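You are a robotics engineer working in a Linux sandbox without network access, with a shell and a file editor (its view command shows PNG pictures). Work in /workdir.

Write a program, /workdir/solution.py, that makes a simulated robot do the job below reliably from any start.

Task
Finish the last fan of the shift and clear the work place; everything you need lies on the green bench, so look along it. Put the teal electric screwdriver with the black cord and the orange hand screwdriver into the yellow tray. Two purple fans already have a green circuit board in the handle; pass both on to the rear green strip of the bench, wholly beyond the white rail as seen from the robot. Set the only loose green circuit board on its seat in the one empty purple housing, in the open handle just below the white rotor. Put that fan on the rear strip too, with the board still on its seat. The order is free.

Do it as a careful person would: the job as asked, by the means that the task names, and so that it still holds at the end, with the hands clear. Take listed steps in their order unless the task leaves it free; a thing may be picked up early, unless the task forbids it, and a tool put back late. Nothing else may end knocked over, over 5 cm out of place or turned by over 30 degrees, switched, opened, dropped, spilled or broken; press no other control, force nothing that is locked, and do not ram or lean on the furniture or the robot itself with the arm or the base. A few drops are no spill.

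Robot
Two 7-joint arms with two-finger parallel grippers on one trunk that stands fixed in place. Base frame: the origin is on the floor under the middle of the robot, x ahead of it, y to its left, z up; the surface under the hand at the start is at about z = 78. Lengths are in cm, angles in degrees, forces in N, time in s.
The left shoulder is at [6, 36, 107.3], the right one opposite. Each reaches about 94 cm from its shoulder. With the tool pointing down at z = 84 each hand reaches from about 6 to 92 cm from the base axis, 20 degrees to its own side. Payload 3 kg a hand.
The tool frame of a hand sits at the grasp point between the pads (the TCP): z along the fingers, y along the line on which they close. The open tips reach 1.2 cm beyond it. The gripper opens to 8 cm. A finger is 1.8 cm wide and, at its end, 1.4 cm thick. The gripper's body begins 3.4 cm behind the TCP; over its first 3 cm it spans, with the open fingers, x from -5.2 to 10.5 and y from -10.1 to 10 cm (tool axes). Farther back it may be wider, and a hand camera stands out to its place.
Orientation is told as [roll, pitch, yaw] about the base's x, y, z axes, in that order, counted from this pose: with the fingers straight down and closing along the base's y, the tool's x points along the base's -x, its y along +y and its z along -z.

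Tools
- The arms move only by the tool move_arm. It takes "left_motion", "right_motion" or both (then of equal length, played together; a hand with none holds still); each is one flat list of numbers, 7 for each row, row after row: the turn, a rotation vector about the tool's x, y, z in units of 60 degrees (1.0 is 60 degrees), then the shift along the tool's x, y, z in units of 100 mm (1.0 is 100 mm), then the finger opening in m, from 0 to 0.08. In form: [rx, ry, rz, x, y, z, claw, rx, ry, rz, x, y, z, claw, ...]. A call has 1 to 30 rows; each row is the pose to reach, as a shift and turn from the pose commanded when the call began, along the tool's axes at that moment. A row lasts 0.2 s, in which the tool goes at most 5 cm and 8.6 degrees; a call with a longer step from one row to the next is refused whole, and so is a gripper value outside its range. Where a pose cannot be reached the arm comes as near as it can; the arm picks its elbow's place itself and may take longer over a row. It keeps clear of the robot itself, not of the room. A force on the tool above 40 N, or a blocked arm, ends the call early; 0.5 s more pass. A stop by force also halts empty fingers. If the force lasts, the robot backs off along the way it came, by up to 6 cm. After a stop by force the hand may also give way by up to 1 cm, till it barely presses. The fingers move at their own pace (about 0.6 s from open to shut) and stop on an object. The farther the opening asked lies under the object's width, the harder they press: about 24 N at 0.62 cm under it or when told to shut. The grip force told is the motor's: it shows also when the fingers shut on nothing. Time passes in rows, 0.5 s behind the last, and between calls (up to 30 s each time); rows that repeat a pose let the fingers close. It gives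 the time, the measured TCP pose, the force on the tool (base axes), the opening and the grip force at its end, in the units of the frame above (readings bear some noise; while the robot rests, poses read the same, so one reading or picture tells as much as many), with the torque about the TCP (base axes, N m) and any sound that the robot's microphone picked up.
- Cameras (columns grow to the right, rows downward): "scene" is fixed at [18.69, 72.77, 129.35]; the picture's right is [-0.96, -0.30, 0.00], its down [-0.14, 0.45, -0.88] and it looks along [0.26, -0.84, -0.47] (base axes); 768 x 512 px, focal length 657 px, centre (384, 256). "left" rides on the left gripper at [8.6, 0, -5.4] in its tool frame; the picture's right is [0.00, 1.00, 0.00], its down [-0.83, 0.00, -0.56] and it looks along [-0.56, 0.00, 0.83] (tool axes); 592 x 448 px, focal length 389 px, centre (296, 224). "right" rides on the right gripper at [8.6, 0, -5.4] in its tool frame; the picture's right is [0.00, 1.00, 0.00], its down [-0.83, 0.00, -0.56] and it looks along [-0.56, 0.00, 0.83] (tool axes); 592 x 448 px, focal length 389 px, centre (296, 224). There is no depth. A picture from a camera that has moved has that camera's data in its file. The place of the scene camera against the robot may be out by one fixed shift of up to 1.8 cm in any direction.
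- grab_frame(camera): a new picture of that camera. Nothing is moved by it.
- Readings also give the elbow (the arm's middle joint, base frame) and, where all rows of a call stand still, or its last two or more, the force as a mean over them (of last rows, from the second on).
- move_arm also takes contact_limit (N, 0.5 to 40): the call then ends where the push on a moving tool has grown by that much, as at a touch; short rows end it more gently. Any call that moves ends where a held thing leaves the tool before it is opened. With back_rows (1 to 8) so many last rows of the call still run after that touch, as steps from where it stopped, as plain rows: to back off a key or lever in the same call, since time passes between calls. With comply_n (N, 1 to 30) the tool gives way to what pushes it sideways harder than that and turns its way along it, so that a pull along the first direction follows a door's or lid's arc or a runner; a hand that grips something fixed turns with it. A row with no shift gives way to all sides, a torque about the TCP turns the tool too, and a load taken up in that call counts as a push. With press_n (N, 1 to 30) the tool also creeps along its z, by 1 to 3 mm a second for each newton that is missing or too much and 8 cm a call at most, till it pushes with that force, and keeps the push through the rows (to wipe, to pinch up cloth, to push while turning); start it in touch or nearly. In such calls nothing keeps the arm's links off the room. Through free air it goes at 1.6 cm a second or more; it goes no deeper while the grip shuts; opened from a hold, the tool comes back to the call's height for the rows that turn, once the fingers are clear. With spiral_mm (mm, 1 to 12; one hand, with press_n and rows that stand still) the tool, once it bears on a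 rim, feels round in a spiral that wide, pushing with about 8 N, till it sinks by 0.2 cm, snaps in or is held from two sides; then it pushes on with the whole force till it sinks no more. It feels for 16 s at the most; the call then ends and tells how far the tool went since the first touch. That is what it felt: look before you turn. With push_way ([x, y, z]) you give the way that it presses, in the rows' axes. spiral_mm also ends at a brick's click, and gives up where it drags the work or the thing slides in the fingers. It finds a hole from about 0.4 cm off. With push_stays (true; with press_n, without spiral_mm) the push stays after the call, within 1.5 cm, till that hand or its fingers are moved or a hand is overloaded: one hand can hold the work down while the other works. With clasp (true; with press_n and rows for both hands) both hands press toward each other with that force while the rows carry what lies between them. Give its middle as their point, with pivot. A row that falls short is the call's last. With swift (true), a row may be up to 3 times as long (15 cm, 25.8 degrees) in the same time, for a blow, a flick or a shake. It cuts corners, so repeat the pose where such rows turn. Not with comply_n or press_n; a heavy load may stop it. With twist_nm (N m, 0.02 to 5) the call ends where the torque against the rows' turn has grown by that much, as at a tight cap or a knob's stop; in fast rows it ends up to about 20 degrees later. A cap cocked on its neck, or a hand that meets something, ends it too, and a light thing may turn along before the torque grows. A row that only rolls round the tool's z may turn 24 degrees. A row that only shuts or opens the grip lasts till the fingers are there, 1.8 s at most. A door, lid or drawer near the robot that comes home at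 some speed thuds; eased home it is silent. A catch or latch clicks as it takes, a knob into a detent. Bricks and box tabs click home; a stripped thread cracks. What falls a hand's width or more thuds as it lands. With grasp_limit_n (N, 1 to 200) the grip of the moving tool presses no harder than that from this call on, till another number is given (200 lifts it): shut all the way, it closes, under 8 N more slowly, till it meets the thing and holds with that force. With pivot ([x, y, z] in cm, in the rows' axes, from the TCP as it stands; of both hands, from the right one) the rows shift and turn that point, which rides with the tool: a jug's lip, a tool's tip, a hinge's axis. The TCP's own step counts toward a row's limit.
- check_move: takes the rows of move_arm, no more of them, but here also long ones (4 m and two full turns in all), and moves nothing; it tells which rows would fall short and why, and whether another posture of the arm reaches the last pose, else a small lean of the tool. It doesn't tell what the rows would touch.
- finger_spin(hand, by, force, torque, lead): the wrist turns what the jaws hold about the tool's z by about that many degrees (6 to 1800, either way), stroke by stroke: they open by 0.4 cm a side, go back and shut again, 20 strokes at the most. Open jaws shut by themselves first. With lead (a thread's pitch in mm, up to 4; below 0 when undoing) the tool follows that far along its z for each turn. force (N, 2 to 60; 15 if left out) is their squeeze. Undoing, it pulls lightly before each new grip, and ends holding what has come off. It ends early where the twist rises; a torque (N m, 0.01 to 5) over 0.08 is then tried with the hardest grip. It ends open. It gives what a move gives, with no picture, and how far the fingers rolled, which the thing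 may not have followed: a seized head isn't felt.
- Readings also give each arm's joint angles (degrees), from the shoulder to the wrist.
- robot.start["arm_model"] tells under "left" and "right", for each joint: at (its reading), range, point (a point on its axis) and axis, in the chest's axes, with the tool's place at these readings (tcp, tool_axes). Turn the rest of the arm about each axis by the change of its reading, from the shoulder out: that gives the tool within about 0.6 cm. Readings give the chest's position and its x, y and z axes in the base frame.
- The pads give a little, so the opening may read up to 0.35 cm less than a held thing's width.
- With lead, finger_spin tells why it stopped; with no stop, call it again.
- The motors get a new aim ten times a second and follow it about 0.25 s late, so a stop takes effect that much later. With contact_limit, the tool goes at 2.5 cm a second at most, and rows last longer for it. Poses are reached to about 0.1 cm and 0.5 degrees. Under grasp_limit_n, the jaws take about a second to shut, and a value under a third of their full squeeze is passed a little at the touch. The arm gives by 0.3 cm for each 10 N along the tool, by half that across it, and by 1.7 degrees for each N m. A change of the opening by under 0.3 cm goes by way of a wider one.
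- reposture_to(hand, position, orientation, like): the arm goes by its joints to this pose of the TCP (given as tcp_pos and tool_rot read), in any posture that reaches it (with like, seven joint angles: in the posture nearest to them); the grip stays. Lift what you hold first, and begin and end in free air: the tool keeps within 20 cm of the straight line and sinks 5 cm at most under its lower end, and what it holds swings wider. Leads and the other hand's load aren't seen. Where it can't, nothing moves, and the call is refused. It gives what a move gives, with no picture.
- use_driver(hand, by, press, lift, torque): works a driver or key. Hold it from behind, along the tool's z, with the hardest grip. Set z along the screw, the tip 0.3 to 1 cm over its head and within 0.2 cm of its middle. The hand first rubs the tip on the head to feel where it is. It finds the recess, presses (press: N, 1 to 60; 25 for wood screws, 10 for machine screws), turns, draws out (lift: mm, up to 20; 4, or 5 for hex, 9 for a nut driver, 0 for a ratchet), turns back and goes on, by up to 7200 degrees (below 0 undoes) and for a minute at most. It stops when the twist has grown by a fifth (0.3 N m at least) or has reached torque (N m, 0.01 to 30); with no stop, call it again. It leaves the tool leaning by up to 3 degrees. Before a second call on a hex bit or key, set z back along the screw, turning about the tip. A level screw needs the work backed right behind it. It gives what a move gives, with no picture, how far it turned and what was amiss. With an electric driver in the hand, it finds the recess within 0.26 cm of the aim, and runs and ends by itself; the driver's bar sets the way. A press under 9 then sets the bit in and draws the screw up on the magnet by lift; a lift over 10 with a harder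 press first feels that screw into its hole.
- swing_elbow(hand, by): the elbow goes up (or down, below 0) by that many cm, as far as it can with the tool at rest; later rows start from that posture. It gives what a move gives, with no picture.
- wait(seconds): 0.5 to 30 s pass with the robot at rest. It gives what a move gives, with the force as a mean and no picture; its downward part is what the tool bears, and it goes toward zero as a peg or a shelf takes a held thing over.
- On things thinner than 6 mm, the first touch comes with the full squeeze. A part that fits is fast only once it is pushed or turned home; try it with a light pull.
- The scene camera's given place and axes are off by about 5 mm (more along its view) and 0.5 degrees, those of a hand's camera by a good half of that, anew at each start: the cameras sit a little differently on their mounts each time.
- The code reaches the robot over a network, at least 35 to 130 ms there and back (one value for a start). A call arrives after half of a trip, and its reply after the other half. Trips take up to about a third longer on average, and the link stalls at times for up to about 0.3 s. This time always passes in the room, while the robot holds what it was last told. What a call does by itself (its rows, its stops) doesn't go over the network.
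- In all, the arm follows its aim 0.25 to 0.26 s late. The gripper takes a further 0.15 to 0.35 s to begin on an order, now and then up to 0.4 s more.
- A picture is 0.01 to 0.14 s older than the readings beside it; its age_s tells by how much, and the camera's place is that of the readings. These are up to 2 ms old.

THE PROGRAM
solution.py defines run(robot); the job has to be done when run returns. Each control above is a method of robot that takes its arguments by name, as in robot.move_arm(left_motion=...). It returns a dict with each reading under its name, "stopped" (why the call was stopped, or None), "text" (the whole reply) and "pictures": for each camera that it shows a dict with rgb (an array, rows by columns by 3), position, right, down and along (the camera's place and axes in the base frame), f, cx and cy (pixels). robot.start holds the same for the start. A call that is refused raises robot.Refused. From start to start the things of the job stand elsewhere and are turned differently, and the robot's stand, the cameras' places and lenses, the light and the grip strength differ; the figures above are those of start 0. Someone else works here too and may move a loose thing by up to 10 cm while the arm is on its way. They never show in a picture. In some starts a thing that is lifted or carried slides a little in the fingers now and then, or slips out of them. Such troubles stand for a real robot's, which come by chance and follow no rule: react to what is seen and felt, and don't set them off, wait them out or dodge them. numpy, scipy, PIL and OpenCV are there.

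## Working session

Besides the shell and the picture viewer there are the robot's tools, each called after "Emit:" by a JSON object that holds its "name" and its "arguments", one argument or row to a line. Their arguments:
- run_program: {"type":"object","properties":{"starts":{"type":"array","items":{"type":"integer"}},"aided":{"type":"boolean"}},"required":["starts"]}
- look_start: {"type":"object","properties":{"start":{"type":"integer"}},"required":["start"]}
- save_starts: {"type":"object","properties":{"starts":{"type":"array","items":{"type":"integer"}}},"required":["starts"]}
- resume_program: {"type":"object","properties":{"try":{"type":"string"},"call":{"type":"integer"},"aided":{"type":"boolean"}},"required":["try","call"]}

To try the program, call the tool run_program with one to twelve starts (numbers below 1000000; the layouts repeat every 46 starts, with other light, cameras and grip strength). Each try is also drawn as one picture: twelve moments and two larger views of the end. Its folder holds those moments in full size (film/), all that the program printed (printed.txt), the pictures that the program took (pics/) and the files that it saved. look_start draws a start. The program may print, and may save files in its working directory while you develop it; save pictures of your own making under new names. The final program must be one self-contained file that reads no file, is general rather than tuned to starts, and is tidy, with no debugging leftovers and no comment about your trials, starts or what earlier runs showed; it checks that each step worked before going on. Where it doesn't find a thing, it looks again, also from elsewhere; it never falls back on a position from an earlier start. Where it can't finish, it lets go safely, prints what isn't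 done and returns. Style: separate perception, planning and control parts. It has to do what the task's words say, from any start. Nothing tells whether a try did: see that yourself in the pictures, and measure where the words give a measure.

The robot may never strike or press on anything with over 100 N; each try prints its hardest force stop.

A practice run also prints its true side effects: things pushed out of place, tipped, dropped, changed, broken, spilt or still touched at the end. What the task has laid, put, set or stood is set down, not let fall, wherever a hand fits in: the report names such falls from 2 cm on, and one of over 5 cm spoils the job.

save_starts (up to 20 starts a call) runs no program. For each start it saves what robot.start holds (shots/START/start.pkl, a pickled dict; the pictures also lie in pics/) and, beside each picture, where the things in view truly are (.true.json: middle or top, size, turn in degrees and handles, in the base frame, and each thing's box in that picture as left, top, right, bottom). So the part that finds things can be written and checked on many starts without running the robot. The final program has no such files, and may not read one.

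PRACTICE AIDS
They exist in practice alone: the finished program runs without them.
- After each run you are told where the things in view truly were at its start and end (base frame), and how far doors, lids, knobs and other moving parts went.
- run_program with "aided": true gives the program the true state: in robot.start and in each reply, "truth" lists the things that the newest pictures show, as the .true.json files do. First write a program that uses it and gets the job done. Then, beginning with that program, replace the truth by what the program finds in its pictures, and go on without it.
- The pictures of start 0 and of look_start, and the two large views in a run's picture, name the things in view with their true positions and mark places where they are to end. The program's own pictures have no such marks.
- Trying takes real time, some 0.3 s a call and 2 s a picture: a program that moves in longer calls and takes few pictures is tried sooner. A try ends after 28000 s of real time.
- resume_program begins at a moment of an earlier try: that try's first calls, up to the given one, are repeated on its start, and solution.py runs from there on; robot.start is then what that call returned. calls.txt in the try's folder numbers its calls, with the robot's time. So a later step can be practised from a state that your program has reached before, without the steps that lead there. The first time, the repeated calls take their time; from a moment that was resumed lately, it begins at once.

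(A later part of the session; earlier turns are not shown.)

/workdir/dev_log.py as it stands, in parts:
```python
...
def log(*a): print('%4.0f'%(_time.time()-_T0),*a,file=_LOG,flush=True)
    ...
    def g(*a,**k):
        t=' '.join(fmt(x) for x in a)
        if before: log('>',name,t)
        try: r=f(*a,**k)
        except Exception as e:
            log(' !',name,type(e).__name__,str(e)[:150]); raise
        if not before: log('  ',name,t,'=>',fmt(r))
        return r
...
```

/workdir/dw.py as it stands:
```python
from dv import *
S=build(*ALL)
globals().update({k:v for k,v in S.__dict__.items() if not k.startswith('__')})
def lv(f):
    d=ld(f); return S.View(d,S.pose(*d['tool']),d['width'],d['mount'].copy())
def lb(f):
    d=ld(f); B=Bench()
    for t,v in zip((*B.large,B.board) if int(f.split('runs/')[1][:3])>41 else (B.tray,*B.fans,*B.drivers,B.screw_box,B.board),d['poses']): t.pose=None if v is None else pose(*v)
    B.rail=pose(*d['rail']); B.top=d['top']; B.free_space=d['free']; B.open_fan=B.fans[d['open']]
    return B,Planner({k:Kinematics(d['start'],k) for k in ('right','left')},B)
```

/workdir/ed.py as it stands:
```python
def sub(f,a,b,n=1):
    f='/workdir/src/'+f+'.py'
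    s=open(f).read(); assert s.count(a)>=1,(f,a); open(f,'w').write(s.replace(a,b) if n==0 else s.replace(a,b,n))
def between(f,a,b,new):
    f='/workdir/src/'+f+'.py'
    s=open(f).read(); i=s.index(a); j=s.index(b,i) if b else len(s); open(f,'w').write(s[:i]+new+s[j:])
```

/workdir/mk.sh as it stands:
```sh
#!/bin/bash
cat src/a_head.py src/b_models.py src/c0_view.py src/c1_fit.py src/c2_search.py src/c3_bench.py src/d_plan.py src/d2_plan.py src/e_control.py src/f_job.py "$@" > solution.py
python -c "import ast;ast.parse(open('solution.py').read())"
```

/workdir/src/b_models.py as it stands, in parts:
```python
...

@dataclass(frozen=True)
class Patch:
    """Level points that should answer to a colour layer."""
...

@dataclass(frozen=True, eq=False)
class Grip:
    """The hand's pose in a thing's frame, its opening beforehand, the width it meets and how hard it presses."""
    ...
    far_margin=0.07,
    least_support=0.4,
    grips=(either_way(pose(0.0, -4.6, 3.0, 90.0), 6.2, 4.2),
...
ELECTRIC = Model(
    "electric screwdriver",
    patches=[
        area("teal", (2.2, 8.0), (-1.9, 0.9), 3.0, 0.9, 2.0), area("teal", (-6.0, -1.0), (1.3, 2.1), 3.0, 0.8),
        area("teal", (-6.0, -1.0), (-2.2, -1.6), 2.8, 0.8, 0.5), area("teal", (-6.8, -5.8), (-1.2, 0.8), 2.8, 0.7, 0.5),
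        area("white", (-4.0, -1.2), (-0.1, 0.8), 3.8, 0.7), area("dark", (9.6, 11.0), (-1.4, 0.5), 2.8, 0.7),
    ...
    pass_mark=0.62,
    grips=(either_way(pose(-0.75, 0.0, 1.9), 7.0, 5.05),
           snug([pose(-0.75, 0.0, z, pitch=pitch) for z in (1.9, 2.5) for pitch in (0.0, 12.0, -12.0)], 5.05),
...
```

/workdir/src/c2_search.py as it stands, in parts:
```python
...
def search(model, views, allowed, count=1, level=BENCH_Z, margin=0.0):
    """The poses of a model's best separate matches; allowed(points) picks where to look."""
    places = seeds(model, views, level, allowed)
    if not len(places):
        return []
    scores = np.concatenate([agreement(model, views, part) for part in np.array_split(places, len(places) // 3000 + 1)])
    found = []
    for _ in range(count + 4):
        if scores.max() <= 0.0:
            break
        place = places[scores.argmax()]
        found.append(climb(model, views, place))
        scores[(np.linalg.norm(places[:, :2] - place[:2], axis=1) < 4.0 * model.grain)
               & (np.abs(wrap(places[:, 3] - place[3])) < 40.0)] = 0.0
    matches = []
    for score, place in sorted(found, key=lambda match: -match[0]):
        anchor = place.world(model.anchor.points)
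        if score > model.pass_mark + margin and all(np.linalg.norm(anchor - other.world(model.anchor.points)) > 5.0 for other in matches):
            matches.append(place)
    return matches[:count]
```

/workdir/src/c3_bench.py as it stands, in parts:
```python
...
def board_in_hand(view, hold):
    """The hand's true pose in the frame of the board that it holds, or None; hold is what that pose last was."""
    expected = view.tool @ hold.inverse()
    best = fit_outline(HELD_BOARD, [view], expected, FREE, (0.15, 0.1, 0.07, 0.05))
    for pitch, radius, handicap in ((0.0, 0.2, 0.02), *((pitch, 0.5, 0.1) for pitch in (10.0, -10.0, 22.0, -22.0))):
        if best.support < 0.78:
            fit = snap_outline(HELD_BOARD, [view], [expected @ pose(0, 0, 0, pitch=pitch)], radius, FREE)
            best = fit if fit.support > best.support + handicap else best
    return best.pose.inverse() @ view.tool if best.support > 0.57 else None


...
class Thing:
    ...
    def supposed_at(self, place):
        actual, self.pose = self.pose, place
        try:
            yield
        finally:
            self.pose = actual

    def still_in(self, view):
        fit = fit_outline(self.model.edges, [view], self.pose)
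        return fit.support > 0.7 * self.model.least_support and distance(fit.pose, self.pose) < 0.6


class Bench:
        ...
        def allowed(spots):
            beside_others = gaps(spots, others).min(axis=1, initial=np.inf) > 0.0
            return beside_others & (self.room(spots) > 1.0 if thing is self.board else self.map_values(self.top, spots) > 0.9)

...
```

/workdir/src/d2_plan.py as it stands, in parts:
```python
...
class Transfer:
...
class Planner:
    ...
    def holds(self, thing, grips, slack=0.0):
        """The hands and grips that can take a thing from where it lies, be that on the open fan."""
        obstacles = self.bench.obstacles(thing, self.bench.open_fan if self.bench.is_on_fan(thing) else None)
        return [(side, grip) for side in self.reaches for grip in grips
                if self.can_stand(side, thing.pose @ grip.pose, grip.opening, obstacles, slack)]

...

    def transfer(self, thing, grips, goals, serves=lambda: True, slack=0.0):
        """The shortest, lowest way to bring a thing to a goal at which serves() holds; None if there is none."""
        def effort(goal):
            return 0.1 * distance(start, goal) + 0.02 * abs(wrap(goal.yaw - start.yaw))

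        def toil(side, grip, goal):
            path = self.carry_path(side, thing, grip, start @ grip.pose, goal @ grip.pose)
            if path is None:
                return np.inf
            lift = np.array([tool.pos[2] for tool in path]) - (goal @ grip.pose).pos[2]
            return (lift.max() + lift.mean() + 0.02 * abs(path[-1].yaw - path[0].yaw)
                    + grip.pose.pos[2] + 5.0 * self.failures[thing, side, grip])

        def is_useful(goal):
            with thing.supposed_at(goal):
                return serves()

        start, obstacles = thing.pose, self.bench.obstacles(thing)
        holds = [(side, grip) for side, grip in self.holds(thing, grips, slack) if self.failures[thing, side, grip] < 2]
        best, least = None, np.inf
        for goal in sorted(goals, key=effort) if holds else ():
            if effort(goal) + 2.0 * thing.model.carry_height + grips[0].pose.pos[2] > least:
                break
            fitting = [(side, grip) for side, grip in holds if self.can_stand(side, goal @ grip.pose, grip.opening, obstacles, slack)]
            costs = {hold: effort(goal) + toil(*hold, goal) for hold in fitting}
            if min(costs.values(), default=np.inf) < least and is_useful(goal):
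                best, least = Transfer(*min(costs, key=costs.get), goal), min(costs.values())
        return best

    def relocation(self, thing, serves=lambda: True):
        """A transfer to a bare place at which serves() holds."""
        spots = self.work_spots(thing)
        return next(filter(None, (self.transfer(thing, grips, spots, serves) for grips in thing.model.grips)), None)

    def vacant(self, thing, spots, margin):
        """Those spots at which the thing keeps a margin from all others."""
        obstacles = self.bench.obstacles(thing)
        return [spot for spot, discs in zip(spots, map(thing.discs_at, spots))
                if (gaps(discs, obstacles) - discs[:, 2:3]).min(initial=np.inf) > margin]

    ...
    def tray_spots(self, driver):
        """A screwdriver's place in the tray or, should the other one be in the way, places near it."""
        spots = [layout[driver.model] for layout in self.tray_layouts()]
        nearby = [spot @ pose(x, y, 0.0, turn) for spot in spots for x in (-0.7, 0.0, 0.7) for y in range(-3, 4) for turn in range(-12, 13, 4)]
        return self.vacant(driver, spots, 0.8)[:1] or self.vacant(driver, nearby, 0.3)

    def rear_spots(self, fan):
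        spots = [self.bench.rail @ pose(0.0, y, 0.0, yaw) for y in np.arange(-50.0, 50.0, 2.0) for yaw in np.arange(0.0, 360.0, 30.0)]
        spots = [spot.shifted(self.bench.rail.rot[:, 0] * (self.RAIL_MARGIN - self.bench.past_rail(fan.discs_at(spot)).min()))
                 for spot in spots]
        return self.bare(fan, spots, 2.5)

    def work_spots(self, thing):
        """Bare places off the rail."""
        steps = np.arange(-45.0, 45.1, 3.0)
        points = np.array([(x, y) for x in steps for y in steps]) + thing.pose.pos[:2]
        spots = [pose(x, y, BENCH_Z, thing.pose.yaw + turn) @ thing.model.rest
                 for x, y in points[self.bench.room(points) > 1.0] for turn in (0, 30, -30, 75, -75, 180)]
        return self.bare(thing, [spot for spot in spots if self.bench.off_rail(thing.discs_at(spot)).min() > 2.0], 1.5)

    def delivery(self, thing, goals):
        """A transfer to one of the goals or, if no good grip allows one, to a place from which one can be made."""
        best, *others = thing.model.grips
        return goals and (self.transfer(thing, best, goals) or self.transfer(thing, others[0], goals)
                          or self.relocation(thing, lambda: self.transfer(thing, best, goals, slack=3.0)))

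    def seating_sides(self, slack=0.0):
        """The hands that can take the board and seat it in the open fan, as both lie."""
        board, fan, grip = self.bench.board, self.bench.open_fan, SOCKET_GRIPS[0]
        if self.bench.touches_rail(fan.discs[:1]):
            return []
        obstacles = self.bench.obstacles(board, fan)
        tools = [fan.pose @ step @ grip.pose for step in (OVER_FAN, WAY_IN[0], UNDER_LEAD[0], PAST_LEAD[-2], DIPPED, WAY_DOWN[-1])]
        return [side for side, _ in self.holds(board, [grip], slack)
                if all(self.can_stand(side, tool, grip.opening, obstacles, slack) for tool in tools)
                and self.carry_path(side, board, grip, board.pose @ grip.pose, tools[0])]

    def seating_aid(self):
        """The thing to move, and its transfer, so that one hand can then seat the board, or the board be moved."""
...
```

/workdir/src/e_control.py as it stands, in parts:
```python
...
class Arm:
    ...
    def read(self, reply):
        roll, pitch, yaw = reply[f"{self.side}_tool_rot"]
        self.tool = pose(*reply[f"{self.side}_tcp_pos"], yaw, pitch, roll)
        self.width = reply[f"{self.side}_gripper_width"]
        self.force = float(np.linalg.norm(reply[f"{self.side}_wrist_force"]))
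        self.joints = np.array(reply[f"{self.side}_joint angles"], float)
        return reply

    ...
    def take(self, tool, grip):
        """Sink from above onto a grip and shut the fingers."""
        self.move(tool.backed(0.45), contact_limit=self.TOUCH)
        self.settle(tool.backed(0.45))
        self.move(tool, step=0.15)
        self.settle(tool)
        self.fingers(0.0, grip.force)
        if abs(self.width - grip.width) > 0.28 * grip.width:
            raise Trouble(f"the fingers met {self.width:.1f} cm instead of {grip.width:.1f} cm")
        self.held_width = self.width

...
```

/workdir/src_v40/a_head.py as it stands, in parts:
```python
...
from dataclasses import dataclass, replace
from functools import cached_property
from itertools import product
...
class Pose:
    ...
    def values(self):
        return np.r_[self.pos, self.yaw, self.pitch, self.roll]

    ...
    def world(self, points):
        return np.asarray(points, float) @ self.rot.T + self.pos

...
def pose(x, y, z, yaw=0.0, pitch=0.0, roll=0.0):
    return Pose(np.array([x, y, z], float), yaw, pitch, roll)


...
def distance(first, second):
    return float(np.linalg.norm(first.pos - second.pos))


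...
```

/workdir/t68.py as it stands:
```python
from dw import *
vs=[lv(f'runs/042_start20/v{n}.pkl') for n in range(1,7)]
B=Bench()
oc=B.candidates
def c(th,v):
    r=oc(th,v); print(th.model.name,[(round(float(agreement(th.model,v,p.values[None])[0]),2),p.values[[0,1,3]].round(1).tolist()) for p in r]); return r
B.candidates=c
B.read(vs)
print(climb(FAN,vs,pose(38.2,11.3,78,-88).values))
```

View /workdir/v/a.png

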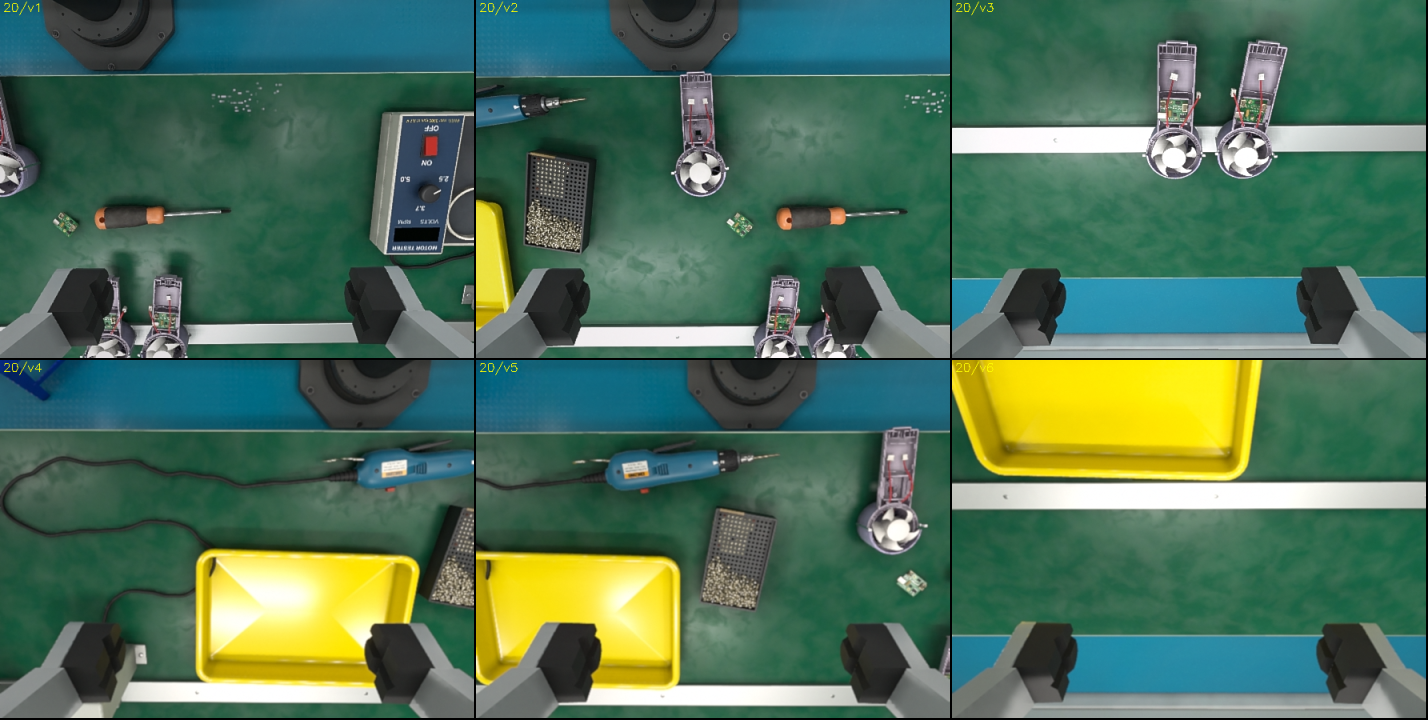

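```bash
cd /workdir && cat > t69.py <<'E'
import glob,re,numpy as np
W=[];sup=[];st={}
for d in sorted(glob.glob('runs/03[3-9]_start*')+glob.glob('runs/04*_start*')):
    try: L=open(d+'/log.txt').read().split('\n')
    except: continue
    for i,l in enumerate(L):
        m=re.search(r'> bring  electric.* (left|right) g\((\S+) \S+ (\S+)\|(\S+) (\S+) (\S+)\)',l)
        if m:
            s=re.search(r'still v\d+ (\S+) \((\S+) (\S+)',L[i+1]); c=re.search(r'carry n.* w (\S+)',L[i+2]) if i+2<len(L) else None
            if s and c: W.append((float(c[1]),d[5:].replace('_start','/'),m[1][0],m[2],m[4],s[1],s[2]))
        m=re.search(r'confirm v\d+ fan fit(\S+?)\(',l)
        if m and '040_start25' not in d: sup.append((float(m[1]),d[5:]))
        m=re.search(r'> bring  fan.* g\(\S+ (\S+)',l)
        if m:
            s=re.search(r'still v\d+ (\S+) ',L[i+1])
            if s: st.setdefault(m[1],[]).append(float(s[1]))
W.sort(); print(len(W)); print([w[0] for w in W])
for w in W[:8]+W[-14:]: print(w)
print(sorted(sup)[:20]); print({k:sorted(v)[:8] for k,v in st.items()})
E
python t69.py
```

```text
70
[3.59, 4.63, 4.68, 4.97, 4.98, 4.99, 4.99, 4.99, 4.99, 5.0, 5.0, 5.0, 5.0, 5.0, 5.0, 5.0, 5.0, 5.0, 5.01, 5.01, 5.01, 5.01, 5.01, 5.01, 5.01, 5.01, 5.02, 5.02, 5.02, 5.02, 5.02, 5.02, 5.02, 5.02, 5.02, 5.02, 5.02, 5.02, 5.03, 5.03, 5.03, 5.03, 5.03, 5.03, 5.03, 5.03, 5.03, 5.03, 5.03, 5.03, 5.03, 5.03, 5.03, 5.04, 5.04, 5.04, 5.04, 5.04, 5.04, 5.04, 5.05, 5.05, 5.05, 5.06, 5.12, 5.15, 5.21, 5.22, 5.68, 5.69]
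(3.59, '042/25', 'l', '7.30', '0.0', '0.38', '-0.21')
(4.63, '034/9', 'r', '-0.75', '180.0', '0.18', '-0.05')
(4.68, '034/9', 'r', '-0.75', '180.0', '0.21', '-0.00')
(4.97, '039/140', 'r', '-0.75', '0.0', '0.51', '-0.01')
(4.98, '039/139', 'r', '-0.75', '0.0', '0.45', '0.02')
(4.99, '034/12', 'l', '-0.75', '180.0', '0.42', '0.02')
(4.99, '038/104', 'r', '-0.75', '180.0', '0.22', '-0.05')
(4.99, '038/17', 'r', '-0.75', '0.0', '0.49', '-0.02')
(5.04, '038/17', 'l', '-0.75', '180.0', '0.37', '0.07')
(5.04, '039/139', 'l', '-0.75', '180.0', '0.39', '-0.04')
(5.04, '040/21', 'r', '-0.75', '0.0', '0.52', '0.07')
(5.04, '042/21', 'r', '-0.75', '0.0', '0.49', '0.08')
(5.05, '039/146', 'r', '-0.75', '0.0', '0.42', '0.08')
(5.05, '040/20', 'r', '-0.75', '0.0', '0.41', '-0.04')
(5.05, '040/26', 'l', '-0.75', '180.0', '0.31', '0.05')
(5.06, '040/24', 'r', '-0.75', '0.0', '0.46', '0.03')
(5.12, '033/2', 'r', '-0.75', '0.0', '0.39', '-0.05')
(5.15, '034/9', 'r', '-0.75', '180.0', '0.22', '0.03')
(5.21, '042/71', 'l', '-0.75', '0.0', '0.49', '-0.01')
(5.22, '042/25', 'l', '-0.75', '0.0', '0.40', '0.00')
(5.68, '033/7', 'r', '-0.75', '0.0', '0.41', '0.14')
(5.69, '042/25', 'l', '-0.75', '0.0', '0.27', '-0.05')
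[(0.09, '037_start15'), (0.27, '040_start22'), (0.3, '042_start20'), (0.46, '042_start20'), (0.49, '033_start2'), (0.5, '033_start0'), (0.5, '033_start11'), (0.52, '033_start11'), (0.59, '035_start5'), (0.64, '033_start11'), (0.65, '033_start2'), (0.85, '038_start16'), (0.87, '034_start12'), (0.87, '037_start15'), (0.87, '037_start15'), (0.87, '037_start15'), (0.87, '037_start15'), (0.88, '034_start12'), (0.88, '034_start12'), (0.88, '037_start15')]
{'-4.60': [0.33, 0.38, 0.46, 0.5, 0.51, 0.51, 0.51, 0.52], '4.80': [0.66, 0.68]}
```

```bash
cd /workdir && python - <<'E'
from ed import *
sub('c2_search','''        if score > model.pass_mark + margin and all(np.linalg.norm(anchor - other.world(model.anchor.points)) > 5.0 for other in matches):
''','''        is_new = all(np.linalg.norm(anchor - other.world(model.anchor.points)) > 5.0 for other in matches)
        if score > model.pass_mark + margin and is_new and allowed(anchor[:, :2]).all():
''')
sub('b_models','least_support=0.4,','least_support=0.52,')
sub('c3_bench','fit.support > 0.7 * self.model.least_support','fit.support > 0.6 * self.model.least_support')
sub('b_models','-0.75, 0.0, ','-0.55, 0.0, ',0)
sub('e_control','''        if abs(self.width - grip.width) > 0.28 * grip.width:''','''        if not 0.72 * grip.width < self.width < min(1.28 * grip.width, grip.width + 0.45):''')
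sub('a_head','''@dataclass(frozen=True)
class Pose:''','''@dataclass(frozen=True, eq=False)
class Pose:''')
sub('a_head','import cached_property','import cache, cached_property')
between('d2_plan','''    def transfer(self''','''        def effort''','''    def transfer(self, thing, grips, goals, is_useful=lambda goal: True, slack=0.0):
        """The shortest, lowest way to bring a thing to a useful goal; None if there is none."""
''')
between('d2_plan','''        def is_useful(goal):''','''        start, obstacles''','')
between('d2_plan','''            costs = {hold''','''        return best
''','''            if fitting and (best or is_useful(goal)):
                costs = {hold: effort(goal) + toil(*hold, goal) for hold in fitting}
                if min(costs.values()) < least and is_useful(goal):
                    best, least = Transfer(*min(costs, key=costs.get), goal), min(costs.values())
''')
between('d2_plan','''        spots = self.work_spots(thing)''','''    def vacant''','''        @cache
        def is_useful(spot):
            with thing.supposed_at(spot):
                return serves()

        spots = self.work_spots(thing)
        return next(filter(None, (self.transfer(thing, grips, spots, is_useful) for grips in thing.model.grips)), None)

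''')
between('d2_plan','''        """A transfer to one of the goals or''','''    def seating_sides''','''        """A transfer to one of the goals or, if that is too far for the grips at hand, to a place where the best grip serves."""
        best, second, third, *_ = thing.model.grips
        near = [goal for goal in goals if distance(goal, thing.pose) < 8.0]
        return goals and (self.transfer(thing, best, goals) or self.transfer(thing, second, goals) or self.transfer(thing, third, near)
                          or self.relocation(thing, lambda: self.transfer(thing, best, goals, slack=3.0)))

''')
E
./mk.sh dev_log.py; grep -n "0\.55" src/b_models.py; python t68.py; cat > t70.py <<'E'
from dw import *
import time
def sh(t): return t and (t.side,t.grip.pose.values.round(1).tolist(),t.goal.values.round(1).tolist())
B,P=lb('runs/040_start20/b52.pkl')
f=B.open_fan; t0=time.time(); print('20',sh(P.delivery(f,P.rear_spots(f))),time.time()-t0)
B,P=lb('runs/042_start20/b21.pkl')
t0=time.time(); print('20',sh(P.seating_aid()[1]),time.time()-t0)
B,P=lb('runs/042_start25/b72.pkl')
f=B.drivers[1]; t0=time.time(); print('25',sh(P.delivery(f,P.tray_spots(f))),time.time()-t0, len(P.tray_spots(f)))
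for gs in ELECTRIC.grips[:3]: print([(s,g.pose.values.round(1).tolist()) for s,g in P.holds(f,gs)])
E
python t70.py
```

```text
217:SOCKETS = (((-1.584, -0.955), (-1.1, -0.1)), ((0.98, 1.585), (-1.355, -0.552)))
244:    least_support=0.55,
287:    grips=(either_way(pose(-0.55, 0.0, 1.9), 7.0, 5.05),
288:           snug([pose(-0.55, 0.0, z, pitch=pitch) for z in (1.9, 2.5) for pitch in (0.0, 12.0, -12.0)], 5.05),
290:           rolled(-0.55, 0.0, 1.9, 5.05)),
yellow tray [(0.99, [57.3, -33.7, 178.7])]
box of screws [(0.98, [48.9, -9.9, 81.5])]
fan [(0.92, [68.7, 32.9, -96.0]), (0.91, [68.7, 23.6, -96.0]), (0.88, [38.7, 11.2, -87.7])]
fan [(0.91, [68.7, 23.6, -96.0]), (0.88, [38.7, 11.2, -87.7])]
fan [(0.88, [38.7, 11.2, -87.7])]
hand screwdriver [(0.97, [50.6, 33.5, 92.2]), (0.87, [50.9, 22.4, -89.0])]
electric screwdriver [(0.99, [35.2, -20.8, 96.0]), (0.72, [104.3, 9.5, -114.6]), (0.72, [103.0, -38.6, -96.0])]
circuit board [(0.9, [52.6, 17.5, -127.1])]
(0.8822860513901093, Pose(pos=array([38.696, 11.196, 78.   ]), yaw=np.float64(-89.3), pitch=np.float64(0.0), roll=np.float64(0.0)))
20 ('right', [0.0, 4.8, 3.0, 56.0, -0.0, 0.0], [44.6, 5.8, 78.0, -64.0, -0.0, 0.0]) 54.37485480308533
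20 None 45.46341562271118
25 ('left', [7.3, -0.4, 1.9, 0.0, -0.0, 0.0], [68.8, 49.3, 78.3, -64.4, -0.0, 0.0]) 0.06107664108276367 1
[]
[]
[('left', [7.3, -0.4, 1.9, 180.0, -0.0, 0.0]), ('left', [7.3, -0.4, 1.9, 0.0, -0.0, 0.0]), ('left', [7.3, -0.4, 2.5, 180.0, -0.0, 0.0]), ('left', [7.3, -0.4, 2.5, 0.0, -0.0, 0.0])]
```

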